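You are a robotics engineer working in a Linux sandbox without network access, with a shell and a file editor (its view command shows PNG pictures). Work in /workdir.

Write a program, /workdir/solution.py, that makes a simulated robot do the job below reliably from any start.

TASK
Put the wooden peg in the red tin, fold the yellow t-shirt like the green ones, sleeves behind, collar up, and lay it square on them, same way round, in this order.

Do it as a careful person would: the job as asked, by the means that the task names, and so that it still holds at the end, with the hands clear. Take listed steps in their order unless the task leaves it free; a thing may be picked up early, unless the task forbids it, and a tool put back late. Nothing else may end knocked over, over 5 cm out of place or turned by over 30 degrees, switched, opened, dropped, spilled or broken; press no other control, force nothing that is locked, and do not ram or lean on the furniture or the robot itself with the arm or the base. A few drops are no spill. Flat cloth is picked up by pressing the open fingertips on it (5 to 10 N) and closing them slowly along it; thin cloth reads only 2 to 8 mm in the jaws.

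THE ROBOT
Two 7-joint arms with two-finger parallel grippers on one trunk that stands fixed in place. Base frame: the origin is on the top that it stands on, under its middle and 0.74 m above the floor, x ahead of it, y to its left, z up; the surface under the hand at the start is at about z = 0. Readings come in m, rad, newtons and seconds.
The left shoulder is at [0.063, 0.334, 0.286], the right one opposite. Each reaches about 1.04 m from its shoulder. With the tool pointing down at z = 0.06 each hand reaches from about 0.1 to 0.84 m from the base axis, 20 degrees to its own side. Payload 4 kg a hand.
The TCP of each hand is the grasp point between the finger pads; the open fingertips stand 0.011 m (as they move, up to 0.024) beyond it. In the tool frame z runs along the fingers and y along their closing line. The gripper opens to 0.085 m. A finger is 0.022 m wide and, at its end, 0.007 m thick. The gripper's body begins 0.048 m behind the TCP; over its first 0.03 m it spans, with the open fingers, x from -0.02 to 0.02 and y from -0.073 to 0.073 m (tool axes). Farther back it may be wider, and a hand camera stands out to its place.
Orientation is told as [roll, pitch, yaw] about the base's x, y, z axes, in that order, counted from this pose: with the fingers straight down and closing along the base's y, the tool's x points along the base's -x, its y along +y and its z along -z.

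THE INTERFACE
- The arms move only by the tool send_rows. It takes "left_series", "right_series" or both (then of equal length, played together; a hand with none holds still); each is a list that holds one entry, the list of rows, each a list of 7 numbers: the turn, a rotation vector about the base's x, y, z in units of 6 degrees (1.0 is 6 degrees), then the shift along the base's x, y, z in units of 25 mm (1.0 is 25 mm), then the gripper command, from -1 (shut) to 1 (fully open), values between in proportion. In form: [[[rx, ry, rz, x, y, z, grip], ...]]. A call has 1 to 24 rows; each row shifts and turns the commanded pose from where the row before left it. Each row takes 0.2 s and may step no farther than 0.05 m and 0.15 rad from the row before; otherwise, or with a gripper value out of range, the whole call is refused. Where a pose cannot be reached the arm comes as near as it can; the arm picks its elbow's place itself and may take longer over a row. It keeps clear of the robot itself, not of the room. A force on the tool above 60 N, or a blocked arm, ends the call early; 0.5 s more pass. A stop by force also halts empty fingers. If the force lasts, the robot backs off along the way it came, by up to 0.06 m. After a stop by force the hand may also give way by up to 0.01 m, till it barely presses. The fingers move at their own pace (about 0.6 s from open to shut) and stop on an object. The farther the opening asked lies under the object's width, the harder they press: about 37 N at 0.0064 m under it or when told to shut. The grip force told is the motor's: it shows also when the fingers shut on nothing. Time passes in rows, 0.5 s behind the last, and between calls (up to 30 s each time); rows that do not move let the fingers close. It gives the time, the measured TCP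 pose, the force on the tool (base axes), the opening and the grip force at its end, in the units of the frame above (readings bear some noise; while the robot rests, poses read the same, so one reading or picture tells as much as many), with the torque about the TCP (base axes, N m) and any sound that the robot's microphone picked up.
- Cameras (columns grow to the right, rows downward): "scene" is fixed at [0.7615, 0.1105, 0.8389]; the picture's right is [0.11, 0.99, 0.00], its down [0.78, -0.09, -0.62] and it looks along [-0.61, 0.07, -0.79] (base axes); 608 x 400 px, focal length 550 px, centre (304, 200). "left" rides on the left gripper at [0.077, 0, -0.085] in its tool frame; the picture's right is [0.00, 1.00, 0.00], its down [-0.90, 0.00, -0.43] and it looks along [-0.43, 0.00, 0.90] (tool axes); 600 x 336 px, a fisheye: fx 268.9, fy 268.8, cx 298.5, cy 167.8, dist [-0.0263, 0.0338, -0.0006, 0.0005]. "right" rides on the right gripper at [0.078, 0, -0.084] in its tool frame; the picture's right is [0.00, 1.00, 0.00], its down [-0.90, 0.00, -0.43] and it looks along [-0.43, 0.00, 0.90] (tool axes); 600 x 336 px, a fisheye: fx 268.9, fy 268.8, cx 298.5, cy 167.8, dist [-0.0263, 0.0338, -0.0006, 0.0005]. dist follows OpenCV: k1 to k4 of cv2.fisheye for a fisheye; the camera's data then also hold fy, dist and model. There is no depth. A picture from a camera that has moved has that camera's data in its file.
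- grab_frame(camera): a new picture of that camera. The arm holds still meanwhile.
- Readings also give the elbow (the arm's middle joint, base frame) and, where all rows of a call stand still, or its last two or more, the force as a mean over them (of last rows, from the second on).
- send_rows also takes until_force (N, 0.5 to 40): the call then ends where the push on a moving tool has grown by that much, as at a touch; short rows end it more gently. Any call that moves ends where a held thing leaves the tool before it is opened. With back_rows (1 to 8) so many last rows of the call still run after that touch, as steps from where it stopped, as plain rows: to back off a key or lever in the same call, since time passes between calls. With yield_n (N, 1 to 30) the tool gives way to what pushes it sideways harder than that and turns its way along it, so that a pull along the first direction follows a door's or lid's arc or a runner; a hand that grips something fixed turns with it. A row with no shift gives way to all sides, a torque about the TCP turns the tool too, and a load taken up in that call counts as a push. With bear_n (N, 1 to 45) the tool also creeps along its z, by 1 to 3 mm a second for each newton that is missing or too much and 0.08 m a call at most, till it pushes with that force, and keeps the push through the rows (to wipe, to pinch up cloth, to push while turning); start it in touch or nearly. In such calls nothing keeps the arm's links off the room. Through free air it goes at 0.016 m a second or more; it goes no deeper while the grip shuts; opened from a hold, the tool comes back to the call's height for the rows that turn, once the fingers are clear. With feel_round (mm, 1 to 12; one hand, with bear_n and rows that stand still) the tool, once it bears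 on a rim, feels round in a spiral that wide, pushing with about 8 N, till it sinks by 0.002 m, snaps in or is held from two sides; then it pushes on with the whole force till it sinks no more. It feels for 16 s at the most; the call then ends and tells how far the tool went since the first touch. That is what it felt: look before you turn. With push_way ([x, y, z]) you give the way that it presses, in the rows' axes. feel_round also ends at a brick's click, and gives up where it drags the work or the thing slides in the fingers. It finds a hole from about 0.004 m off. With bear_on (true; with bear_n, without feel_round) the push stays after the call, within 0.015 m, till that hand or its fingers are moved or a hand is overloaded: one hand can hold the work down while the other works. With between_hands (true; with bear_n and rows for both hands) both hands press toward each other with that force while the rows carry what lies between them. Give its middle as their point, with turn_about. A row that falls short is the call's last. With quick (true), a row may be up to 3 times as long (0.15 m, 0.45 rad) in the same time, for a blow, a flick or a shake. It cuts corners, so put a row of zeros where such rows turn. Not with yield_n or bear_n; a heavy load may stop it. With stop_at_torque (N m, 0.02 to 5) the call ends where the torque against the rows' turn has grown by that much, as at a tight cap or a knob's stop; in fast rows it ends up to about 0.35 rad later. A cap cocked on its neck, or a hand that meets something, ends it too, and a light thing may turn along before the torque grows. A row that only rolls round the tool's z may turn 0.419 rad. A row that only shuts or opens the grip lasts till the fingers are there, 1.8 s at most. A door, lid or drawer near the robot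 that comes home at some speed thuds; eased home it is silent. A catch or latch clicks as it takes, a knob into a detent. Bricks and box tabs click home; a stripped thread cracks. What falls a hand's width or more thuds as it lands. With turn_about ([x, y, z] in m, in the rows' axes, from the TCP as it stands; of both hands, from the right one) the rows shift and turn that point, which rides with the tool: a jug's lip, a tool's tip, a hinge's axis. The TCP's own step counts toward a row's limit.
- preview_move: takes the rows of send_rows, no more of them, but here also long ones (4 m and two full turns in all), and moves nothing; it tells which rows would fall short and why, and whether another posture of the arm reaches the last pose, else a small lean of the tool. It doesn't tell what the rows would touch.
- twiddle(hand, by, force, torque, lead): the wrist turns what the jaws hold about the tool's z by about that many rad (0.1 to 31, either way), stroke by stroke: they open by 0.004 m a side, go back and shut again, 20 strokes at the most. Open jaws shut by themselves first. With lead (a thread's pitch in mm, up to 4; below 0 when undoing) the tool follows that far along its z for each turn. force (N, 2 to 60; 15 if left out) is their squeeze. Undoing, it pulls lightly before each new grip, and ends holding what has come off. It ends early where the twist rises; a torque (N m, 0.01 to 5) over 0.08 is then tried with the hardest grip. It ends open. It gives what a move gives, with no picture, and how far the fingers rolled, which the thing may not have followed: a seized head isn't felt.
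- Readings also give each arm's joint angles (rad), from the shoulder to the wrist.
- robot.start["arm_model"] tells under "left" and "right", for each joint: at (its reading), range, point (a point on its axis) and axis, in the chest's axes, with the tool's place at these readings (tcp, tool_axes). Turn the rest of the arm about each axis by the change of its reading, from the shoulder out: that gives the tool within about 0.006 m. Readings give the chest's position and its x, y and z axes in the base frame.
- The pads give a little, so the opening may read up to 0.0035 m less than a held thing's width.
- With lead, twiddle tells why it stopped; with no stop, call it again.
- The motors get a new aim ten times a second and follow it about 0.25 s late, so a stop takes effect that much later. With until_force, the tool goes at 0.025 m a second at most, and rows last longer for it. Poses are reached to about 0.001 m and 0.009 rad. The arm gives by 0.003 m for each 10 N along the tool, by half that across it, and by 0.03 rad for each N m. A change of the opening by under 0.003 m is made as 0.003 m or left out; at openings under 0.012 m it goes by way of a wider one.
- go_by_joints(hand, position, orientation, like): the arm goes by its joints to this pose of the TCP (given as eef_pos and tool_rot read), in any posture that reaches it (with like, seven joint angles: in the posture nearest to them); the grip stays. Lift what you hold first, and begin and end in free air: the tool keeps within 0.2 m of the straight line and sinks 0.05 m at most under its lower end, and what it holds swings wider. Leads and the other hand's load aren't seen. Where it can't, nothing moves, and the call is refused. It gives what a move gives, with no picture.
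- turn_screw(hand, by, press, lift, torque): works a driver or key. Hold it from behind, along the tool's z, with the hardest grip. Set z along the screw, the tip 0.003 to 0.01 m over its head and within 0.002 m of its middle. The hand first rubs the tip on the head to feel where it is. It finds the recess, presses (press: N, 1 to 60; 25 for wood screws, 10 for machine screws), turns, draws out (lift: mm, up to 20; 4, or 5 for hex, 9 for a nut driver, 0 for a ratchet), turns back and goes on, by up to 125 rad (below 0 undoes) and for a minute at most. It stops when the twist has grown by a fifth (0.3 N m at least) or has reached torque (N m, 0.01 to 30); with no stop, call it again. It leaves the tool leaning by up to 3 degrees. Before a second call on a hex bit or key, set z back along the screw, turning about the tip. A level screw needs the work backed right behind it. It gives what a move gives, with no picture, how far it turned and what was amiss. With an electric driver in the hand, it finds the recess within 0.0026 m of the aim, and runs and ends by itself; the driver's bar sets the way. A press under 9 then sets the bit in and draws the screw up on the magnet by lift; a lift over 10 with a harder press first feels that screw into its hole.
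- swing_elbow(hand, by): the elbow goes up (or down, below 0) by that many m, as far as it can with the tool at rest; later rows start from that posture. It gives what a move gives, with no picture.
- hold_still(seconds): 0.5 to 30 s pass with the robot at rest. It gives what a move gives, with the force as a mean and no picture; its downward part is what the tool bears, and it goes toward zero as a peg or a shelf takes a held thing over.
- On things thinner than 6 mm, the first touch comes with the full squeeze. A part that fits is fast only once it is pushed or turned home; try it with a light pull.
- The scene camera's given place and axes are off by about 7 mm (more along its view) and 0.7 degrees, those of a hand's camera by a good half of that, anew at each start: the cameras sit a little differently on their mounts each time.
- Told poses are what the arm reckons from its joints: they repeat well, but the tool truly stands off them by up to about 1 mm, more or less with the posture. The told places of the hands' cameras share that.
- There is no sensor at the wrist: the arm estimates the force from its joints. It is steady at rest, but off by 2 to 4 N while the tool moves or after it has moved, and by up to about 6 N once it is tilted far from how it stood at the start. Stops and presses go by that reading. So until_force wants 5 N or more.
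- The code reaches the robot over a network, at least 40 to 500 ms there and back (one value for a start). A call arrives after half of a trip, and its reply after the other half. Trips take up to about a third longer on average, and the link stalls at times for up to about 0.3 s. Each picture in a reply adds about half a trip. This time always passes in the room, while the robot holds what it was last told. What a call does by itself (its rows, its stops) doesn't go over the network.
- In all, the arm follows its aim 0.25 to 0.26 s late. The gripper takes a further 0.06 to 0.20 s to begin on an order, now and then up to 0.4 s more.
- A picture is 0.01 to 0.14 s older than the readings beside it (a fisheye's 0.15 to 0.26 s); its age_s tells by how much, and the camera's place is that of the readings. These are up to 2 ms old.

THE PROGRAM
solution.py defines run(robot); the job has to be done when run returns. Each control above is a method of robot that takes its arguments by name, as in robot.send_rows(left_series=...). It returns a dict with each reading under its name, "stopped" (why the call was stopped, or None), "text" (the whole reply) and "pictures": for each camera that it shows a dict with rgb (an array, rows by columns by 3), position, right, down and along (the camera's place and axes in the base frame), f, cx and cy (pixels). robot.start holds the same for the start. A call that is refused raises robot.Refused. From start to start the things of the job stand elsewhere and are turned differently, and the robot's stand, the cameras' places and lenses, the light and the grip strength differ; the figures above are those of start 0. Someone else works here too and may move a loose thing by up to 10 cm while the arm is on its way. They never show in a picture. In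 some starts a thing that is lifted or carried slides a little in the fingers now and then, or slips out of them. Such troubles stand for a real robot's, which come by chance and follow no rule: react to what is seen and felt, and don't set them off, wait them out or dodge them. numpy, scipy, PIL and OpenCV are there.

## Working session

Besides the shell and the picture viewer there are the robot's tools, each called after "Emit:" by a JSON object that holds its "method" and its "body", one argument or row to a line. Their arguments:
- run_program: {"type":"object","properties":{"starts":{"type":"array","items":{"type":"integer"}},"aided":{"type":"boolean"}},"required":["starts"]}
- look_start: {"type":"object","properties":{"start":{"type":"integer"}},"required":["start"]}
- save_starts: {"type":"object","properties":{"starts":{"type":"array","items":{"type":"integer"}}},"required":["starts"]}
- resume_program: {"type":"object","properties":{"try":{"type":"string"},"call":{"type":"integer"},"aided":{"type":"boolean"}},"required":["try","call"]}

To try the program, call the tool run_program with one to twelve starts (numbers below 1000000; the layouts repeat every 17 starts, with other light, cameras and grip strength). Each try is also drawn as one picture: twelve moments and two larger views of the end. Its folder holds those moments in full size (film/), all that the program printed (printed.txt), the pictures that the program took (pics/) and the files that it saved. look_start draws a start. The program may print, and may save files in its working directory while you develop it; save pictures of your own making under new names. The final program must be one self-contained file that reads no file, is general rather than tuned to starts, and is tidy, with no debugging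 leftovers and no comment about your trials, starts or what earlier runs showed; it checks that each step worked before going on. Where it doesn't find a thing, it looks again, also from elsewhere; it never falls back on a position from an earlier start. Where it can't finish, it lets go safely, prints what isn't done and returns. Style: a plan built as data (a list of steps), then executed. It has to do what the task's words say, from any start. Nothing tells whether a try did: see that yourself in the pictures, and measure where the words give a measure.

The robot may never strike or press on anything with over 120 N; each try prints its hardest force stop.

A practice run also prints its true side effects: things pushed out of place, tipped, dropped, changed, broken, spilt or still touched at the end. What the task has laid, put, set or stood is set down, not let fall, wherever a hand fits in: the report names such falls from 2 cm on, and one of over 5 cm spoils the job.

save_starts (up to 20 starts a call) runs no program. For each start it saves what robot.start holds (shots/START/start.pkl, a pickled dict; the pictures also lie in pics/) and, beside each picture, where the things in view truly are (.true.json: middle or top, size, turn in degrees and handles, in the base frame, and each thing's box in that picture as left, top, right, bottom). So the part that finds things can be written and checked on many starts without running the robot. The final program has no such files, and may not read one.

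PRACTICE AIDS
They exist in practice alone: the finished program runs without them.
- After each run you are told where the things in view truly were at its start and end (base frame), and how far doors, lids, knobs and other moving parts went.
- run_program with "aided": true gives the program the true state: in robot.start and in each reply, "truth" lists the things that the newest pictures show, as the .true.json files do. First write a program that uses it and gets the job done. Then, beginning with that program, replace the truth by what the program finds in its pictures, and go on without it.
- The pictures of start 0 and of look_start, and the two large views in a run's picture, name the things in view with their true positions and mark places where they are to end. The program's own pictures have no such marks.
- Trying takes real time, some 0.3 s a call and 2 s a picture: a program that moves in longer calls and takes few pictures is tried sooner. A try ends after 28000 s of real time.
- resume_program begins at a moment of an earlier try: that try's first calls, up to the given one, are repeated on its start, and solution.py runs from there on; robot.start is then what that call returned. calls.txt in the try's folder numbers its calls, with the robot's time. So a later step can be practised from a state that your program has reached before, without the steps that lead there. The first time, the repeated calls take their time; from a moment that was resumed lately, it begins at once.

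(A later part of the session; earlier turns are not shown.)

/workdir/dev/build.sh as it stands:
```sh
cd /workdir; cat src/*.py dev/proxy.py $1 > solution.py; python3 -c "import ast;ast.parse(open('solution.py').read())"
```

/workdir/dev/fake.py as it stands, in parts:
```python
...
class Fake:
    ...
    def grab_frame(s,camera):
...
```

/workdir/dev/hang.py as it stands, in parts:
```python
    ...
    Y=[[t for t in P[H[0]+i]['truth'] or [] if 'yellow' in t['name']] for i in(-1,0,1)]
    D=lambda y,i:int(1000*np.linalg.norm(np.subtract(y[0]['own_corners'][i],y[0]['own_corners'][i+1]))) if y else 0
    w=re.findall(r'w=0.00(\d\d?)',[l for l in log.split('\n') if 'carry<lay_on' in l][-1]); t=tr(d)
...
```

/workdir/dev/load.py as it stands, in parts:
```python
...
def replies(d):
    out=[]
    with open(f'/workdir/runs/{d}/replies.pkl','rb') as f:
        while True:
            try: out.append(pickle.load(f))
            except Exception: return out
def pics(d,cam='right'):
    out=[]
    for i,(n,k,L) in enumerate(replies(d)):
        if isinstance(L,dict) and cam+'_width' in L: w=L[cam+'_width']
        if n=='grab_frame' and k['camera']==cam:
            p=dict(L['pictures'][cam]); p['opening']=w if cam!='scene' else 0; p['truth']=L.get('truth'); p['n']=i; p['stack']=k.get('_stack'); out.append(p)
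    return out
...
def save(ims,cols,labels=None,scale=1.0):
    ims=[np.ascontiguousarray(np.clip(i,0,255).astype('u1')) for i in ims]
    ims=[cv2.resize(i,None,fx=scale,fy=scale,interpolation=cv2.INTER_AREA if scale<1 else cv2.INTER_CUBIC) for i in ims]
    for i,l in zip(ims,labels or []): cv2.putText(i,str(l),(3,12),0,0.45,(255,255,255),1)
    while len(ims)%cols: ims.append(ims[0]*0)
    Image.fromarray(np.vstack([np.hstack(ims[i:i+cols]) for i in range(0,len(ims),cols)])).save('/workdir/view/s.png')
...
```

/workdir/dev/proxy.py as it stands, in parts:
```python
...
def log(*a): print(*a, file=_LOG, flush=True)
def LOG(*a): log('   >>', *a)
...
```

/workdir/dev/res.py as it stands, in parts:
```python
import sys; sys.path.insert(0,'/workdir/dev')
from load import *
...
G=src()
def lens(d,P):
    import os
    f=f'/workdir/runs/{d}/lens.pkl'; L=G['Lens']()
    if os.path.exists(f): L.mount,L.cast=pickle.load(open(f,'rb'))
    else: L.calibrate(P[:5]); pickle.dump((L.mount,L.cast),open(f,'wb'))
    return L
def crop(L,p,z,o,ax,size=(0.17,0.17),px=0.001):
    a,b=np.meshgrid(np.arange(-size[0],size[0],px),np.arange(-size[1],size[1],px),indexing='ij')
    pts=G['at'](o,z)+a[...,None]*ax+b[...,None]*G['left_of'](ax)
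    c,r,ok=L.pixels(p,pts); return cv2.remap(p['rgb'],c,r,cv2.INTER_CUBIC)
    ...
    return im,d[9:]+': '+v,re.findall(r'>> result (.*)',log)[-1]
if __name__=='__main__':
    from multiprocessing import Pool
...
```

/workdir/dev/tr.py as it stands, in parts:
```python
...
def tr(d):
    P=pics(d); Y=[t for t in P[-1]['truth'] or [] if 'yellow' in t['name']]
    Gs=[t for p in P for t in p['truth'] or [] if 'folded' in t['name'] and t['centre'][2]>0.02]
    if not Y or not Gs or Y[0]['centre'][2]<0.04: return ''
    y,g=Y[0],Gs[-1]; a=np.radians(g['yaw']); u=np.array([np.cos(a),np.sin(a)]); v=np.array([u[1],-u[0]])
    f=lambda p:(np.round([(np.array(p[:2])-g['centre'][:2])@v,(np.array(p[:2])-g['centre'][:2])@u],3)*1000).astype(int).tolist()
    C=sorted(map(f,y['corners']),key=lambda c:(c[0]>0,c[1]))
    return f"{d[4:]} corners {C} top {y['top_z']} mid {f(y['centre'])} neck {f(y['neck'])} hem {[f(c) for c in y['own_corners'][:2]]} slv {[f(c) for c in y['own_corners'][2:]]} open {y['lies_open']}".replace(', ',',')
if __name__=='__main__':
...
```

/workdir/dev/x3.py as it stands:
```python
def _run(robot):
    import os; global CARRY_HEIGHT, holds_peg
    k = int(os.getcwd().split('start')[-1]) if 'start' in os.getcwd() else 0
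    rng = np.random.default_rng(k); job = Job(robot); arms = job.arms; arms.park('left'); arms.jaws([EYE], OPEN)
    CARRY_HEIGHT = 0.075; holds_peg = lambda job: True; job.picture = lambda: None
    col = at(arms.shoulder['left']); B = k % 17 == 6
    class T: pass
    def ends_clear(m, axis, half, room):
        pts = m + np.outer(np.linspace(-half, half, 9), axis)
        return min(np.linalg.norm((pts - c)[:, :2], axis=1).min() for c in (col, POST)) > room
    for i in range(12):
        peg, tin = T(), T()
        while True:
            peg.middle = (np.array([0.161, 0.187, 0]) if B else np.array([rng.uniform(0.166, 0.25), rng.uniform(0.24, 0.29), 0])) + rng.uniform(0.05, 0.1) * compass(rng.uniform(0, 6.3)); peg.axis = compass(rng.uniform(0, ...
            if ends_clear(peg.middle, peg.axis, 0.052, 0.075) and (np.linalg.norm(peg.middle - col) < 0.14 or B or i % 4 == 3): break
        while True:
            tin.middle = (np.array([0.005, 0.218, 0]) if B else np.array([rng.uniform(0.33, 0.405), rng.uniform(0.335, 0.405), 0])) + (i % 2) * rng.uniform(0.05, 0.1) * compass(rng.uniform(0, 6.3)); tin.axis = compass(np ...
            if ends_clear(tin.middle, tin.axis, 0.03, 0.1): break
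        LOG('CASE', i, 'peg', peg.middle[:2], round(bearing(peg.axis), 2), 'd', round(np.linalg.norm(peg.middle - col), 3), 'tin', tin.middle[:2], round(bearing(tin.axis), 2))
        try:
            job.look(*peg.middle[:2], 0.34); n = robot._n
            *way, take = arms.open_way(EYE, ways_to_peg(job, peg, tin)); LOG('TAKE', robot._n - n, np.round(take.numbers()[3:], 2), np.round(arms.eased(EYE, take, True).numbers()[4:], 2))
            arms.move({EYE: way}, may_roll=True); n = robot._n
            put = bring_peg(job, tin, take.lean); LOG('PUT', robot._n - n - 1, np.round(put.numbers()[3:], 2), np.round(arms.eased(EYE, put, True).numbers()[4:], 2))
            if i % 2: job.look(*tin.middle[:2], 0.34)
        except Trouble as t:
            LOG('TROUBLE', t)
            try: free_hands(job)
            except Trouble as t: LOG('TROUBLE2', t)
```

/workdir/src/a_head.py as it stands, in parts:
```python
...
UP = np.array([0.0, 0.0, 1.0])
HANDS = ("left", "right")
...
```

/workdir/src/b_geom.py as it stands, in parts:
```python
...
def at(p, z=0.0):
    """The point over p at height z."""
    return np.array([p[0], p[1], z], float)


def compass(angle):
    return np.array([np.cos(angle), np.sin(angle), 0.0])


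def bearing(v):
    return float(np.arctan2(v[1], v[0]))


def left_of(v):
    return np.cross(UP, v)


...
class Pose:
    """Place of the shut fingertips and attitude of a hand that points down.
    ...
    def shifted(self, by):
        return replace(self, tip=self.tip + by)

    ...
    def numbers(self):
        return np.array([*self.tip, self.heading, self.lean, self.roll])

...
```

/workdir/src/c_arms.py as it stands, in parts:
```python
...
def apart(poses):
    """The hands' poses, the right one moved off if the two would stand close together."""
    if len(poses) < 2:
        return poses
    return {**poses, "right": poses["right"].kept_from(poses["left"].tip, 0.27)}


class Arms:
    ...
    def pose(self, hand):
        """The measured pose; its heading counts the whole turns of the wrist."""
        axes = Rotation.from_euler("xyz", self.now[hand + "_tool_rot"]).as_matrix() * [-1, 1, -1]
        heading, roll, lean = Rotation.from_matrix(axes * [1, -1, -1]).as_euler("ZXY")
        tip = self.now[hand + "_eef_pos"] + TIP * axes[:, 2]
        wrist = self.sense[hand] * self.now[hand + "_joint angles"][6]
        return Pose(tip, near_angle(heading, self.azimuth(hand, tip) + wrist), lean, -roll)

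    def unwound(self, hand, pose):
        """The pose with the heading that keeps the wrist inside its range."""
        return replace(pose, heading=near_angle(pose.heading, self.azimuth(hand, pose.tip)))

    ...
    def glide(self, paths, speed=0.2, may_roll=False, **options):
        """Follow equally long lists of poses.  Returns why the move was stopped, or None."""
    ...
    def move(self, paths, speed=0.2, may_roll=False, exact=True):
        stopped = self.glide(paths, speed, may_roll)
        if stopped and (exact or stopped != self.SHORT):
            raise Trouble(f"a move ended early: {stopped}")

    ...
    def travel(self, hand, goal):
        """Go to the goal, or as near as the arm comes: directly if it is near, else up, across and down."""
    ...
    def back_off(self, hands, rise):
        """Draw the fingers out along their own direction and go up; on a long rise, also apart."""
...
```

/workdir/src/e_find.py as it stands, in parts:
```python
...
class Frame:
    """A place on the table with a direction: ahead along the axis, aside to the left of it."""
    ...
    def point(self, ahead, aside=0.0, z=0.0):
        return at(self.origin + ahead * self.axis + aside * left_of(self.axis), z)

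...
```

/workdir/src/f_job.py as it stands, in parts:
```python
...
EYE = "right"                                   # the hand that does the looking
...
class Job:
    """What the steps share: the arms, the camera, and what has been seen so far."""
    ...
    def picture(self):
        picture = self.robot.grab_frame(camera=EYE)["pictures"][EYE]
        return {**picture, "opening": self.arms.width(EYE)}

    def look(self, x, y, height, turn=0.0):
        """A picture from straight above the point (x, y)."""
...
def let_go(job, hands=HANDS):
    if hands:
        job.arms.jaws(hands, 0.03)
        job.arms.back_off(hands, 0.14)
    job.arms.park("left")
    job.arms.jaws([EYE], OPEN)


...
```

View /workdir/view/s.png

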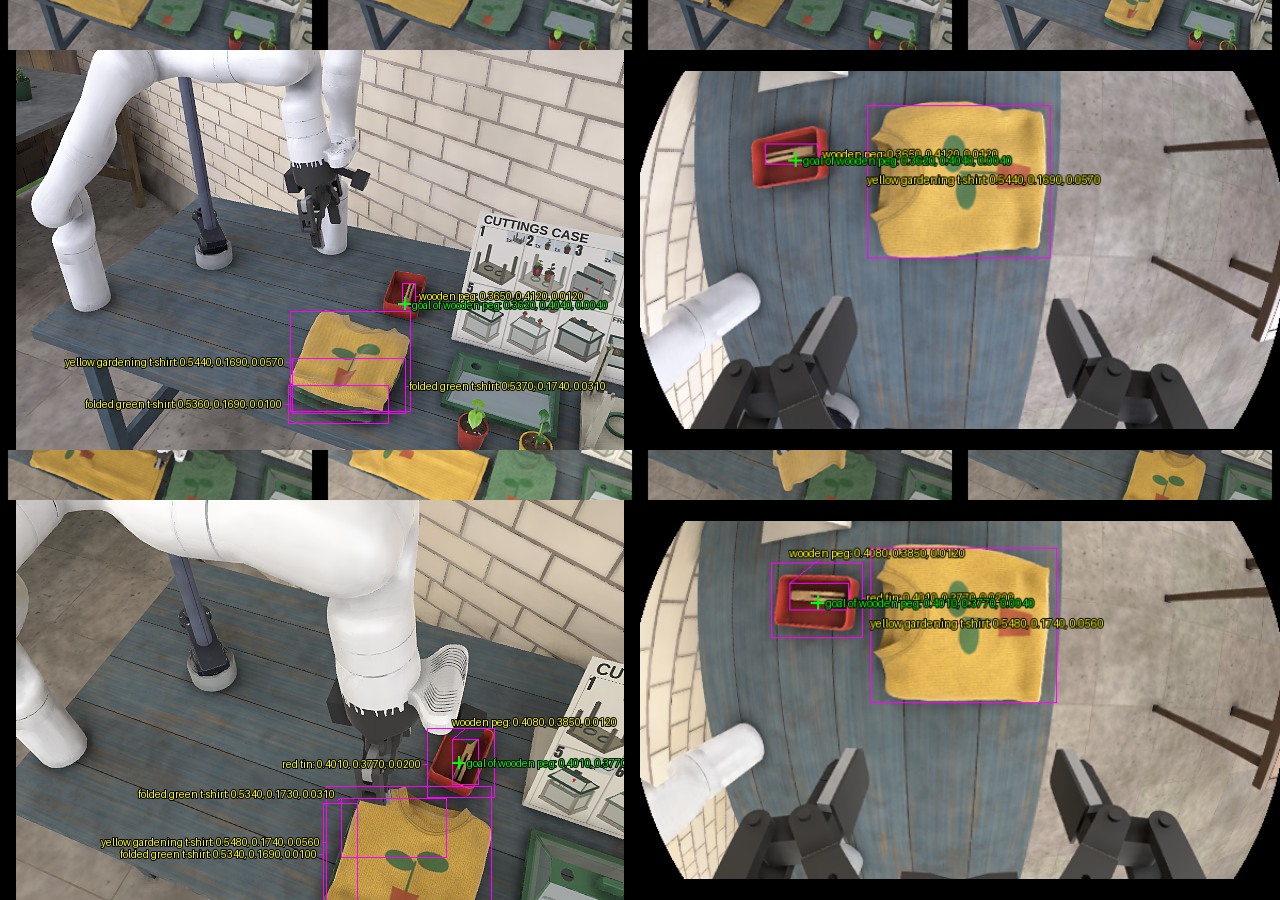

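```bash
cd /workdir && python3 - <<'E'
import sys; sys.path.insert(0,'dev')
from load import *
for s in range(104,115):
    P=pics(f'014_start{s}'); out=[]; last=None
    for p in P:
        Y=[t for t in p['truth'] or [] if 'yellow' in t['name']]
        if Y:
            y=Y[0]; k=(y['top_z'],y['centre'][2],y['lies_open'],[c[2] for c in y['own_corners'][2:]])
            if last is None or abs(k[2]-last[2])>0.03 or abs(k[0]-last[0])>0.01: out.append(k)
            last=k
    print(s,str([o for o in out[1:] if o[0]<0.2]).replace(' ',''))
print(Y[0].keys())
E
for s in 113 114; do grep "set_peg_down\|peg offset" runs/014_start$s/log.txt | cut -c1-190 | sed 's/real=[0-9]*//; s/, /,/g'; done
```

```text
104 [(0.031,0.007,0.73,[0.003,0.001]),(0.027,0.007,0.54,[0.005,0.001]),(0.085,0.057,0.27,[0.072,0.046])]
105 [(0.033,0.006,0.73,[0.001,0.001]),(0.022,0.007,0.54,[0.005,0.001]),(0.082,0.056,0.27,[0.06,0.056])]
106 [(0.027,0.006,0.73,[0.002,0.001]),(0.022,0.006,0.54,[0.005,0.001]),(0.079,0.056,0.27,[0.07,0.054])]
107 [(0.028,0.006,0.74,[0.001,0.001]),(0.026,0.007,0.55,[0.005,0.001]),(0.081,0.056,0.27,[0.072,0.047])]
108 [(0.024,0.006,0.74,[0.001,0.001]),(0.028,0.008,0.52,[0.009,0.001]),(0.077,0.055,0.27,[0.061,0.046])]
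109 [(0.025,0.006,0.75,[0.001,0.001]),(0.022,0.007,0.54,[0.005,0.001]),(0.083,0.057,0.27,[0.068,0.055])]
110 [(0.037,0.006,0.73,[0.001,0.001]),(0.027,0.008,0.53,[0.005,0.001]),(0.084,0.057,0.28,[0.064,0.047])]
111 [(0.027,0.006,0.74,[0.001,0.001]),(0.021,0.006,0.54,[0.005,0.001]),(0.081,0.056,0.27,[0.061,0.047])]
112 [(0.034,0.006,0.73,[0.001,0.001]),(0.022,0.007,0.55,[0.005,0.001]),(0.084,0.056,0.27,[0.068,0.054])]
113 [(0.03,0.006,0.75,[0.002,0.007]),(0.024,0.007,0.56,[0.005,0.006]),(0.081,0.057,0.28,[0.07,0.046])]
114 [(0.026,0.006,0.74,[0.001,0.001]),(0.024,0.007,0.54,[0.005,0.001]),(0.079,0.056,0.28,[0.064,0.051])]
dict_keys(['name', 'centre', 'corners', 'top_z', 'own_corners', 'lies_open', 'neck'])
28 bring_peg<set_peg_down<put_peg_in_tin t=68.1   | r [0.383,0.386,0.08] w=0.0161 g=40.9 Fz=0.4 j=[1.1,1.2,-0.2,0.6,0.2,1.1,0.5]
29 grab_frame {'camera': 'right'} picture<set_peg_down<put_peg_in_tin
   >> peg offset -0.004153974757802777 Pose(tip=array([0.3847,0.3932,0.0098]),heading=1.68145316886873,lean=np.float64(-0.2617993877991494),roll=np.float64(0.10471975511965978))
30 set_peg_down<put_peg_in_tin<perform t=69.3   | r [0.382,0.391,0.081] w=0.0161 g=41.0 Fz=0.8 j=[1.1,1.2,-0.2,0.5,0.2,1.1,0.5]
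31 set_peg_down<put_peg_in_tin<perform t=71.9   | r [0.383,0.392,0.033] w=0.0161 g=40.6 Fz=4.0 j=[1.1,1.3,-0.2,0.5,0.2,1.1,0.5]
32 jaws<set_peg_down<put_peg_in_tin t=73.0   | r [0.383,0.39,0.032] w=0.0281 g=0.0 Fz=2.8 j=[1.1,1.3,-0.2,0.5,0.2,1.0,0.5]
33 back_off<set_peg_down<put_peg_in_tin t=74.2   | r [0.381,0.383,0.129] w=0.0281 g=0.0 Fz=-1.3 j=[1.1,1.2,-0.3,0.5,0.2,1.2,0.5]
34 jaws<set_peg_down<put_peg_in_tin t=75.4   | r [0.38,0.383,0.131] w=0.0847 g=0.1 Fz=0.1 j=[1.1,1.2,-0.3,0.5,0.2,1.2,0.5]
31 bring_peg<set_peg_down<put_peg_in_tin t=80.4   | r [0.408,0.379,0.079] w=0.0161 g=24.8 Fz=-0.5 j=[1.1,1.2,-0.0,0.5,0.0,1.1,1.2]
32 grab_frame {'camera': 'right'} picture<set_peg_down<put_peg_in_tin
   >> peg offset -0.0017856294218640198 Pose(tip=array([0.4115,0.3847,0.0081]),heading=2.2655336749082338,lean=np.float64(-0.10471975511965978),roll=np.float64(0.2617993877991494))
33 set_peg_down<put_peg_in_tin<perform t=81.8   | r [0.408,0.38,0.078] w=0.0161 g=24.3 Fz=-0.5 j=[1.1,1.2,0.0,0.5,0.0,1.1,1.2]
34 set_peg_down<put_peg_in_tin<perform t=84.3   | r [0.408,0.38,0.033] w=0.0161 g=25.0 Fz=3.4 j=[1.1,1.3,-0.0,0.5,0.0,1.0,1.2]
35 jaws<set_peg_down<put_peg_in_tin t=85.3   | r [0.407,0.381,0.032] w=0.0279 g=0.1 Fz=2.9 j=[1.1,1.3,-0.0,0.6,0.0,1.0,1.2]
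36 back_off<set_peg_down<put_peg_in_tin t=86.8   | r [0.404,0.373,0.13] w=0.0279 g=0.0 Fz=0.8 j=[1.1,1.2,-0.0,0.5,0.0,1.2,1.2]
37 jaws<set_peg_down<put_peg_in_tin t=88.2   | r [0.404,0.373,0.13] w=0.0851 g=0.1 Fz=1.1 j=[1.1,1.2,-0.0,0.5,0.0,1.2,1.2]
```

```bash
cd /workdir && tail -n 3 runs/014_start104/calls.txt; grep ">> pile" runs/014_start104/log.txt | tail -1; cat > dev/x4.py <<'E'

def _run(robot):
    import re; d = '/workdir/runs/014_start104/'
    S = _pk.load(open(d + 'replies.pkl', 'rb'))[2]
    robot.start = {**S, **robot.hold_still(seconds=0.5)}
    job = Job(robot); arms = job.arms; job.lens.mount, job.lens.cast = _pk.load(open(d + 'lens.pkl', 'rb'))
    m = re.findall(r'>> pile \[(.*?)\] (\S+)', open(d + 'log.txt').read())[-1]
    F = Frame(np.array(m[0].split(), float), compass(np.radians(float(m[1]))))
    def note(tag):
        y = [t for t in robot.grab_frame(camera='right')['truth'] if 'yellow' in t['name']]
        if y: LOG('N', tag, y[0]['top_z'], y[0]['centre'], [c[2] for c in y[0]['own_corners']], y[0]['corners'])
    def stereo():
        for a, b in ((0, -0.05), (0, 0.05), (-0.05, 0)): job.look(*F.point(a, b)[:2], 0.33)
    note('start'); stereo()
    for ahead, aside in ((-0.05, 0), (0.02, 0), (0.08, 0), (-0.04, 0.04), (-0.04, -0.04)):
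        p = arms.unwound(EYE, Pose(F.point(ahead, aside, 0.1), bearing(-F.axis)))
        arms.travel(EYE, p); arms.glide({EYE: [p.shifted(-0.06 * UP)]}, 0.1, until_force=8)
        LOG('pressed', arms.pose(EYE).tip); note('down'); arms.move({EYE: [p.shifted(0.04 * UP)]}); note((ahead, aside))
    stereo(); note('end')
E
sh dev/build.sh dev/x4.py
```

```text
115 287.1 s send_rows
116 295.1 s go_by_joints
117 295.3 s grab_frame
   >> pile [0.5373 0.1763 0.04  ] -44.11029253694038 0.2234933182805687 0.2010312257623401
```

Emit:
{"method": "resume_program", "body": {
  "try": "014_start104",
  "call": 117,
  "aided": true
}}

```text
start 104: the program ran to its end; ended at 337 s after 30 calls; force stops 0; side effects: none; picture: runs/016_start104/film.png
truly, at the start (base frame, m): wooden peg middle [0.279, 0.239, 0.008], turned 105.0 degrees; tin top [0.363, 0.405, 0.004], turned 50.0 degrees; yellow gardening t-shirt middle [0.204, -0.094, 0.011], its own corners (two of the hem, then the upper outer ends) [[0.468, -0.081, 0.004], [0.192, 0.133, 0.002], [0.138, 0.01, 0.001], [0.185, -0.262, 0.019]], the middle of its top edge [0.045, -0.162, 0.002], 62% lying open; leaflet middle [0.609, 0.65, 0.133], turned 45.0 degrees; folded green t-shirt middle [0.537, 0.174, 0.031], turned 46.0 degrees; red tin middle [0.363, 0.405, 0.02], turned 50.0 degrees; folded green t-shirt middle [0.536, 0.169, 0.01], turned 44.0 degrees; case roof middle [0.707, 0.439, 0.045], turned 45.0 degrees
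truly, at the end (base frame, m): wooden peg middle [0.365, 0.412, 0.012], turned 139.0 degrees; tin top [0.362, 0.404, 0.004], turned 50.0 degrees; yellow gardening t-shirt middle [0.544, 0.17, 0.054], its own corners (two of the hem, then the upper outer ends) [[0.436, 0.214, 0.047], [0.505, 0.271, 0.047], [0.494, 0.215, 0.064], [0.527, 0.213, 0.046]], the middle of its top edge [0.457, 0.255, 0.043], 28% lying open; folded green t-shirt middle [0.537, 0.174, 0.031], turned 46.0 degrees; folded green t-shirt middle [0.536, 0.169, 0.01], turned 44.0 degrees; red tin middle [0.362, 0.404, 0.02], turned 50.0 degrees; pothos cutting middle [0.781, 0.308, 0.052], turned 45.0 degrees; case roof middle [0.707, 0.439, 0.045], turned 45.0 degrees; mint cutting middle [0.859, 0.386, 0.056], turned 45.0 degrees; leaflet middle [0.609, 0.65, 0.133], turned 45.0 degrees
Traceback (most recent call last):
  File "solution.py", line 1232, in run
    try: _run(_Proxy(robot))
         ~~~~^^^^^^^^^^^^^^^
  File "solution.py", line 1256, in _run
    LOG('pressed', arms.pose(EYE).tip); note('down'); arms.move({EYE: [p.shifted(0.04 * UP)]}); note((ahead, aside))
                                                      ~~~~~~~~~^^^^^^^^^^^^^^^^^^^^^^^^^^^^^^^
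  File "solution.py", line 245, in move
    raise Trouble(f"a move ended early: {stopped}")
<run_path>.Trouble: a move ended early: a hand fell short of its goal
```

```bash
cd /workdir && grep ">>" runs/016_start104/log.txt | sed 's/, /,/g' | cut -c1-200; grep -v ">>" runs/016_start104/log.txt | sed -n 26,31p | cut -c1-220
```

```text
   >> N start 0.085 [0.544,0.169,0.057] [0.048,0.056,0.072,0.046] [[0.688,0.168,0.054],[0.53,0.314,0.05],[0.393,0.167,0.065],[0.558,0.028,0.059]]
   >> pressed [0.5018 0.2122 0.0403]
   >> N down 0.077 [0.544,0.17,0.054] [0.048,0.048,0.058,0.045] [[0.688,0.168,0.054],[0.539,0.318,0.043],[0.397,0.164,0.063],[0.558,0.029,0.06]]
   >> N (-0.05,0) 0.077 [0.544,0.17,0.055] [0.047,0.047,0.066,0.046] [[0.688,0.168,0.053],[0.538,0.318,0.042],[0.394,0.168,0.067],[0.558,0.028,0.059]]
   >> pressed [0.5512 0.1627 0.0398]
   >> N down 0.075 [0.544,0.17,0.054] [0.047,0.048,0.067,0.046] [[0.688,0.168,0.054],[0.54,0.316,0.043],[0.395,0.168,0.068],[0.558,0.029,0.061]]
   >> N (0.02,0) 0.077 [0.544,0.17,0.055] [0.047,0.047,0.066,0.046] [[0.688,0.168,0.053],[0.539,0.316,0.042],[0.394,0.168,0.067],[0.558,0.028,0.059]]
   >> pressed [0.5949 0.1204 0.04  ]
   >> N down 0.077 [0.544,0.169,0.054] [0.047,0.048,0.066,0.046] [[0.688,0.168,0.054],[0.539,0.316,0.042],[0.394,0.168,0.068],[0.559,0.028,0.058]]
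   >> N (0.08,0) 0.077 [0.544,0.169,0.054] [0.047,0.047,0.066,0.046] [[0.689,0.168,0.052],[0.53,0.316,0.048],[0.394,0.168,0.067],[0.559,0.027,0.057]]
   >> pressed [0.5355 0.2325 0.0469]
   >> N down 0.073 [0.544,0.17,0.054] [0.047,0.047,0.055,0.045] [[0.689,0.168,0.052],[0.529,0.318,0.048],[0.394,0.168,0.067],[0.559,0.027,0.057]]
25 _run_code t=330.5 real=1156  | r [0.593, 0.123, 0.163] w=0.0853 g=0.0 Fz=-2.4 j=[0.8, 1.1, 0.0, 0.4, 0.1, 1.6, 1.6]
26 grab_frame {'camera': 'right'} note<_run_code<_run_module_as_main
27 travel t=332.3 real=1160  | r [0.534, 0.231, 0.124] w=0.0853 g=0.0 Fz=-1.0 j=[0.9, 1.2, -0.1, 0.5, 0.1, 1.4, 1.5]
28 _run_code<_run_module_as_main t=335.2 real=1174  | r [0.536, 0.232, 0.071] w=0.0853 g=0.3 Fz=0.4 j=[0.9, 1.4, -0.1, 0.0, 0.0, 1.7, 1.5]
29 grab_frame {'camera': 'right'} note<_run_code<_run_module_as_main
30 _run_code t=337.2 real=1193  | r [0.535, 0.23, 0.091] w=0.0853 g=0.1 Fz=-1.0 j=[0.8, 1.4, 0.0, 0.0, -0.0, 1.7, 1.5]
```

```bash
cd /workdir && python3 - <<'E'
s=open('dev/x4.py').read()
a=s.index("    note('start')")
s=s[:a]+'''    def stereo():
        for a, b in ((0, -0.06), (0, 0.04), (-0.08, 0)): job.look(*F.point(a, b)[:2], 0.27)
    note('start'); stereo()
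    for ahead, aside, h in ((-0.05, 0, 0.036), (0.02, 0, 0.036)):
        p = arms.unwound(EYE, Pose(F.point(ahead, aside, 0.1), bearing(-F.axis)))
        arms.travel(EYE, p); arms.glide({EYE: [replace(p, tip=at(p.tip, h))]}, 0.1, may_roll=True, until_force=8)
        LOG('pressed', arms.pose(EYE).tip); note('down'); arms.back_off([EYE], 0.04); note((ahead, aside))
    stereo(); note('end')
'''
open('dev/x4.py','w').write(s)
E
sh dev/build.sh dev/x4.py; cat > dev/stereo.py <<'E'
import sys,re; sys.path.insert(0,'/workdir/dev')
from res import *
def depth(L,P,o,ax):
    zs=np.arange(0.03,0.1,0.002); C=[]
    for z in zs:
        I=[crop(L,p,z,o,ax,(0.14,0.14)).astype('f4') for p in P]; I=[np.log(i+10).mean(-1) for i in I]
        I=[cv2.GaussianBlur(i,(0,0),0.8)-cv2.GaussianBlur(i,(0,0),5) for i in I]; g=lambda x:cv2.GaussianBlur(x,(0,0),7)
        C.append(sum(g(I[a]*I[b])/np.sqrt(g(I[a]**2)*g(I[b]**2)) for a,b in((0,1),(0,2),(1,2))))
    return zs[np.argmax(C,0)]
if __name__=='__main__':
    d0='014_start104'; L=lens(d0,None); m=re.findall(r'>> pile \[(.*?)\] (\S+)',open(f'/workdir/runs/{d0}/log.txt').read())[-1]
    o=np.array(m[0].split(),float); ax=G['compass'](np.radians(float(m[1])))
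    R=replies(sys.argv[1]); P=[dict(L_['pictures']['right'],opening=0.085) for n,k,L_ in R if n=='grab_frame' and 'look' in k['_stack']]
    ims=[]
    for Q in (P[:3],P[3:6]):
        Z=depth(L,Q,o,ax); print((Z[30:260:28,40:245:25]*1000-41).round().astype(int))
        ims+=[crop(L,Q[2],0.062,o,ax,(0.14,0.14)),cv2.applyColorMap(np.clip((Z-0.04)/0.05*255,0,255).astype('u1'),cv2.COLORMAP_JET)[...,::-1]]
    save(ims,4)
E
```

```text
(no output)
```

Emit:
{"method": "resume_program", "body": {
  "try": "014_start104",
  "call": 117,
  "aided": true
}}

```text
start 104: the program ran to its end; ended at 340 s after 30 calls; force stops 0; side effects: none; picture: runs/017_start104/film.png
truly, at the start (base frame, m): wooden peg middle [0.279, 0.239, 0.008], turned 105.0 degrees; tin top [0.363, 0.405, 0.004], turned 50.0 degrees; yellow gardening t-shirt middle [0.204, -0.094, 0.011], its own corners (two of the hem, then the upper outer ends) [[0.468, -0.081, 0.004], [0.192, 0.133, 0.002], [0.138, 0.01, 0.001], [0.185, -0.262, 0.019]], the middle of its top edge [0.045, -0.162, 0.002], 62% lying open; leaflet middle [0.609, 0.65, 0.133], turned 45.0 degrees; folded green t-shirt middle [0.537, 0.174, 0.031], turned 46.0 degrees; red tin middle [0.363, 0.405, 0.02], turned 50.0 degrees; folded green t-shirt middle [0.536, 0.169, 0.01], turned 44.0 degrees; case roof middle [0.707, 0.439, 0.045], turned 45.0 degrees
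truly, at the end (base frame, m): wooden peg middle [0.365, 0.412, 0.012], turned 139.0 degrees; tin top [0.362, 0.404, 0.004], turned 50.0 degrees; yellow gardening t-shirt middle [0.544, 0.17, 0.054], its own corners (two of the hem, then the upper outer ends) [[0.436, 0.214, 0.046], [0.505, 0.27, 0.048], [0.494, 0.216, 0.065], [0.527, 0.213, 0.046]], the middle of its top edge [0.458, 0.256, 0.043], 27% lying open; folded green t-shirt middle [0.537, 0.174, 0.031], turned 46.0 degrees; folded green t-shirt middle [0.536, 0.169, 0.01], turned 44.0 degrees; red tin middle [0.362, 0.404, 0.02], turned 50.0 degrees; pothos cutting middle [0.781, 0.308, 0.052], turned 45.0 degrees; case roof middle [0.707, 0.439, 0.045], turned 45.0 degrees
```

```bash
cd /workdir && grep ">>" runs/017_start104/log.txt | sed 's/, /,/g' | cut -c1-110; python3 dev/stereo.py 017_start104
```

```text
   >> N start 0.085 [0.544,0.169,0.057] [0.048,0.056,0.072,0.046] [[0.688,0.168,0.054],[0.53,0.314,0.05],[0.39
   >> pressed [0.5023 0.2125 0.0392]
   >> N down 0.076 [0.544,0.17,0.054] [0.046,0.049,0.058,0.045] [[0.688,0.168,0.054],[0.538,0.319,0.044],[0.39
   >> N (-0.05,0) 0.076 [0.544,0.17,0.055] [0.046,0.048,0.065,0.046] [[0.688,0.168,0.053],[0.529,0.318,0.048],
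   >> pressed [0.5516 0.1631 0.0378]
   >> N down 0.075 [0.544,0.17,0.053] [0.046,0.048,0.066,0.046] [[0.688,0.168,0.054],[0.539,0.318,0.043],[0.39
   >> N (0.02,0) 0.075 [0.544,0.17,0.054] [0.046,0.048,0.065,0.046] [[0.688,0.168,0.053],[0.538,0.318,0.042],[
   >> N end 0.075 [0.544,0.17,0.054] [0.046,0.048,0.065,0.046] [[0.688,0.168,0.053],[0.538,0.318,0.042],[0.395
[[ 29  21  17   5   5   3  15   7  57]
 [ 27  33  29  27  47  13  21  33  57]
 [ 27  33  35  37  41  45  43  37 -11]
 [ 25  29  31  33  41  41  45  43  -9]
 [ 25  29  27  29  29  37  41  25  -5]
 [ 27  31  27  27  25  27  39  31  25]
 [ 27  31  29  29  25  21   5  39  57]
 [ 19  23   5  25  23  33  27  21  21]
 [ 33  33  33  27  25  29  31  -5  27]]
[[ 29  19  15   5   5   5  11   7  57]
 [ 27  29  23  21  19   9  21  31  57]
 [ 27  29  23  23  35  35  33  33 -11]
 [ 23  23  21  29  35  33  33  35 -11]
 [ 23  23  23  23  23  29  27  15  -1]
 [ 27  29  21  23  21  23  25  29  23]
 [ 27  29  27  27  23  39   1  39  57]
 [ 19  23 -11  23  21  29  25  21  21]
 [ 31  33  31  23  21  23  27  27  25]]
```

View /workdir/view/s.png

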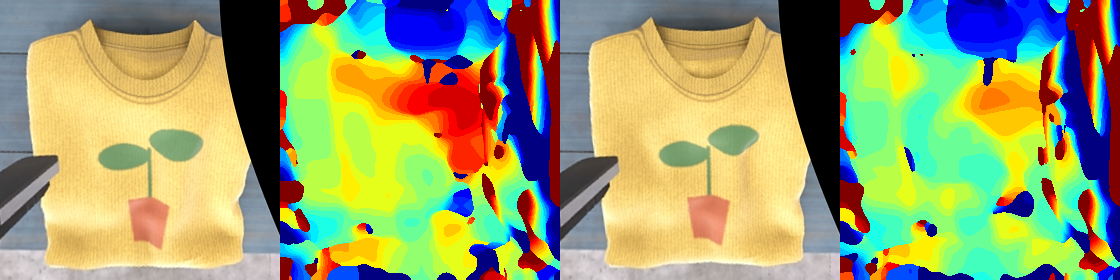

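```bash
cd /workdir && python3 - <<'E'
s=open('dev/x4.py').read()
a=s.index("    note('start')")
s=s[:a]+'''    way = left_of(F.axis)
    def poses(ahead, aside, z):
        return {h: replace(arms.unwound(h, Pose(F.point(ahead, sign * aside, z), bearing(-way), -sign * 0.25))) for h, sign in (('left', 1), ('right', -1))}
    P = poses(-0.03, 0.06, 0.14); P['right'] = replace(P['right'], heading=bearing(-way))
    for h in (EYE, 'left'): arms.travel(h, apart(P)[h])
    arms.opening = dict.fromkeys(HANDS, 0.06)
    for ahead in (-0.04, -0.01, 0.03):
        arms.move({h: [p] for h, p in poses(ahead, 0.06, 0.095).items()}, may_roll=True, exact=False)
        arms.glide({h: [p] for h, p in poses(ahead, 0.06, 0.042).items()}, 0.1, may_roll=True, until_force=8)
        LOG('pressed', arms.pose(EYE).numbers(), arms.pose('left').numbers()); arms.back_off(HANDS, 0.02); note(ahead)
    let_go(job); stereo(); note('mid')
    for ahead, aside, h in ((-0.05, 0, 0.036), (0.07, 0, 0.036)):
        p = arms.unwound(EYE, Pose(F.point(ahead, aside, 0.1), bearing(-F.axis)))
        arms.travel(EYE, p); arms.glide({EYE: [replace(p, tip=at(p.tip, h))]}, 0.1, may_roll=True, until_force=8)
        arms.back_off([EYE], 0.04); note((ahead, aside))
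    stereo(); note('end')
'''
s=s.replace("((0, -0.06), (0, 0.04), (-0.08, 0)): job.look(*F.point(a, b)[:2], 0.27)","((0, -0.04), (0, 0.05), (-0.06, 0)): job.look(*F.point(a, b)[:2], 0.3)")
s=s.replace("    except Trouble","    except Trouble")
open('dev/x4.py','w').write(s)
E
sh dev/build.sh dev/x4.py
```

```text
(no output)
```

Emit:
{"method": "resume_program", "body": {
  "try": "014_start104",
  "call": 117,
  "aided": true
}}

```text
start 104: the program ran to its end; ended at 401 s after 49 calls; force stops 0; side effects: none; picture: runs/018_start104/film.png
truly, at the start (base frame, m): wooden peg middle [0.279, 0.239, 0.008], turned 105.0 degrees; tin top [0.363, 0.405, 0.004], turned 50.0 degrees; yellow gardening t-shirt middle [0.204, -0.094, 0.011], its own corners (two of the hem, then the upper outer ends) [[0.468, -0.081, 0.004], [0.192, 0.133, 0.002], [0.138, 0.01, 0.001], [0.185, -0.262, 0.019]], the middle of its top edge [0.045, -0.162, 0.002], 62% lying open; leaflet middle [0.609, 0.65, 0.133], turned 45.0 degrees; folded green t-shirt middle [0.537, 0.174, 0.031], turned 46.0 degrees; red tin middle [0.363, 0.405, 0.02], turned 50.0 degrees; folded green t-shirt middle [0.536, 0.169, 0.01], turned 44.0 degrees; case roof middle [0.707, 0.439, 0.045], turned 45.0 degrees
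truly, at the end (base frame, m): wooden peg middle [0.365, 0.412, 0.012], turned 139.0 degrees; tin top [0.362, 0.404, 0.004], turned 50.0 degrees; yellow gardening t-shirt middle [0.543, 0.17, 0.053], its own corners (two of the hem, then the upper outer ends) [[0.434, 0.216, 0.046], [0.506, 0.274, 0.046], [0.493, 0.214, 0.063], [0.527, 0.213, 0.046]], the middle of its top edge [0.456, 0.258, 0.043], 28% lying open; folded green t-shirt middle [0.537, 0.174, 0.031], turned 46.0 degrees; folded green t-shirt middle [0.536, 0.169, 0.01], turned 44.0 degrees; red tin middle [0.362, 0.404, 0.02], turned 50.0 degrees; pothos cutting middle [0.781, 0.308, 0.052], turned 45.0 degrees; case roof middle [0.707, 0.439, 0.045], turned 45.0 degrees
```

```bash
cd /workdir; ls; ls src dev runs | head -120; wc -l src/*.py; grep ">>" runs/018_start104/log.txt
```

```text
dev
pics
runs
shots
solution.py
src
start0
view
dev:
build.sh
e1.py
e2.py
e3.py
exp.py
fake.py
geo.py
hang.py
keys.py
kin.py
lib0.py
load.py
prep.py
proxy.py
queue.json
res.py
sheet.py
sim2.py
simlay.py
stereo.py
top.py
tr.py
v1.py
v2.py
v3.py
v4.py
why.py
x1.py
x2.py
x3.py
x4.py

runs:
002_start6
003_start0
004_start0
004_start5
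004_start6
005_start0
005_start1
005_start2
005_start3
005_start5
005_start6
006_start17
006_start18
006_start19
006_start20
006_start21
006_start22
006_start23
006_start24
006_start25
006_start26
006_start27
006_start28
007_start34
007_start35
007_start36
007_start37
007_start38
007_start39
007_start40
007_start41
007_start42
007_start43
007_start44
007_start45
008_start46
008_start47
008_start48
008_start49
008_start50
008_start51
008_start53
008_start57
008_start58
009_start60
009_start61
009_start62
009_start63
009_start64
009_start65
009_start66
009_start67
009_start70
009_start71
009_start74
009_start75
010_start76
010_start77
010_start78
010_start79
010_start80
010_start81
010_start82
010_start83
010_start84
010_start88
010_start89
010_start91
011_start77
012_start77
013_start100
013_start101
013_start102
013_start103
013_start92
013_start93
013_start94
013_start95
013_start96
013_start97
013_start98
013_start99
014_start104
014_start105
014_start106
014_start107
   31 src/a_head.py
   77 src/b_geom.py
  221 src/c_arms.py
  161 src/d_eye.py
  194 src/e_find.py
  509 src/f_job.py
 1193 total
   >> pressed [ 0.4667  0.161   0.0476 -2.3401  0.253   0.0019] [ 0.5511  0.2471  0.0468 -2.3404 -0.25   -0.0087]
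   >> N -0.04 0.078 [0.543, 0.17, 0.054] [0.046, 0.047, 0.066, 0.046] [[0.689, 0.169, 0.053], [0.529, 0.316, 0.048], [0.392, 0.167, 0.059], [0.558, 0.028, 0.059]]
   >> pressed [ 0.489   0.1407  0.0477 -2.3388  0.248  -0.001 ] [ 0.5729  0.2261  0.0492 -2.3393 -0.246   0.0068]
   >> N -0.01 0.101 [0.543, 0.17, 0.057] [0.046, 0.046, 0.066, 0.046] [[0.688, 0.169, 0.054], [0.536, 0.318, 0.062], [0.394, 0.162, 0.062], [0.558, 0.028, 0.059]]
   >> pressed [ 0.5181  0.1123  0.0467 -2.3406  0.251  -0.0039] [ 0.6008  0.1983  0.046  -2.3401 -0.249  -0.0019]
   >> N 0.03 0.076 [0.544, 0.17, 0.054] [0.046, 0.047, 0.066, 0.046] [[0.689, 0.168, 0.051], [0.53, 0.317, 0.046], [0.393, 0.162, 0.053], [0.559, 0.026, 0.056]]
   >> N mid 0.076 [0.544, 0.17, 0.054] [0.046, 0.047, 0.066, 0.046] [[0.689, 0.168, 0.051], [0.53, 0.317, 0.046], [0.393, 0.162, 0.053], [0.559, 0.026, 0.056]]
   >> N (-0.05, 0) 0.074 [0.543, 0.17, 0.053] [0.046, 0.046, 0.063, 0.046] [[0.689, 0.168, 0.051], [0.529, 0.318, 0.046], [0.393, 0.162, 0.053], [0.559, 0.026, 0.056]]
   >> N (0.07, 0) 0.073 [0.543, 0.17, 0.053] [0.046, 0.046, 0.063, 0.046] [[0.689, 0.168, 0.051], [0.529, 0.318, 0.046], [0.393, 0.162, 0.053], [0.559, 0.026, 0.056]]
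   >> N end 0.073 [0.543, 0.17, 0.053] [0.046, 0.046, 0.063, 0.046] [[0.689, 0.168, 0.051], [0.529, 0.318, 0.046], [0.393, 0.162, 0.053], [0.559, 0.026, 0.056]]
```

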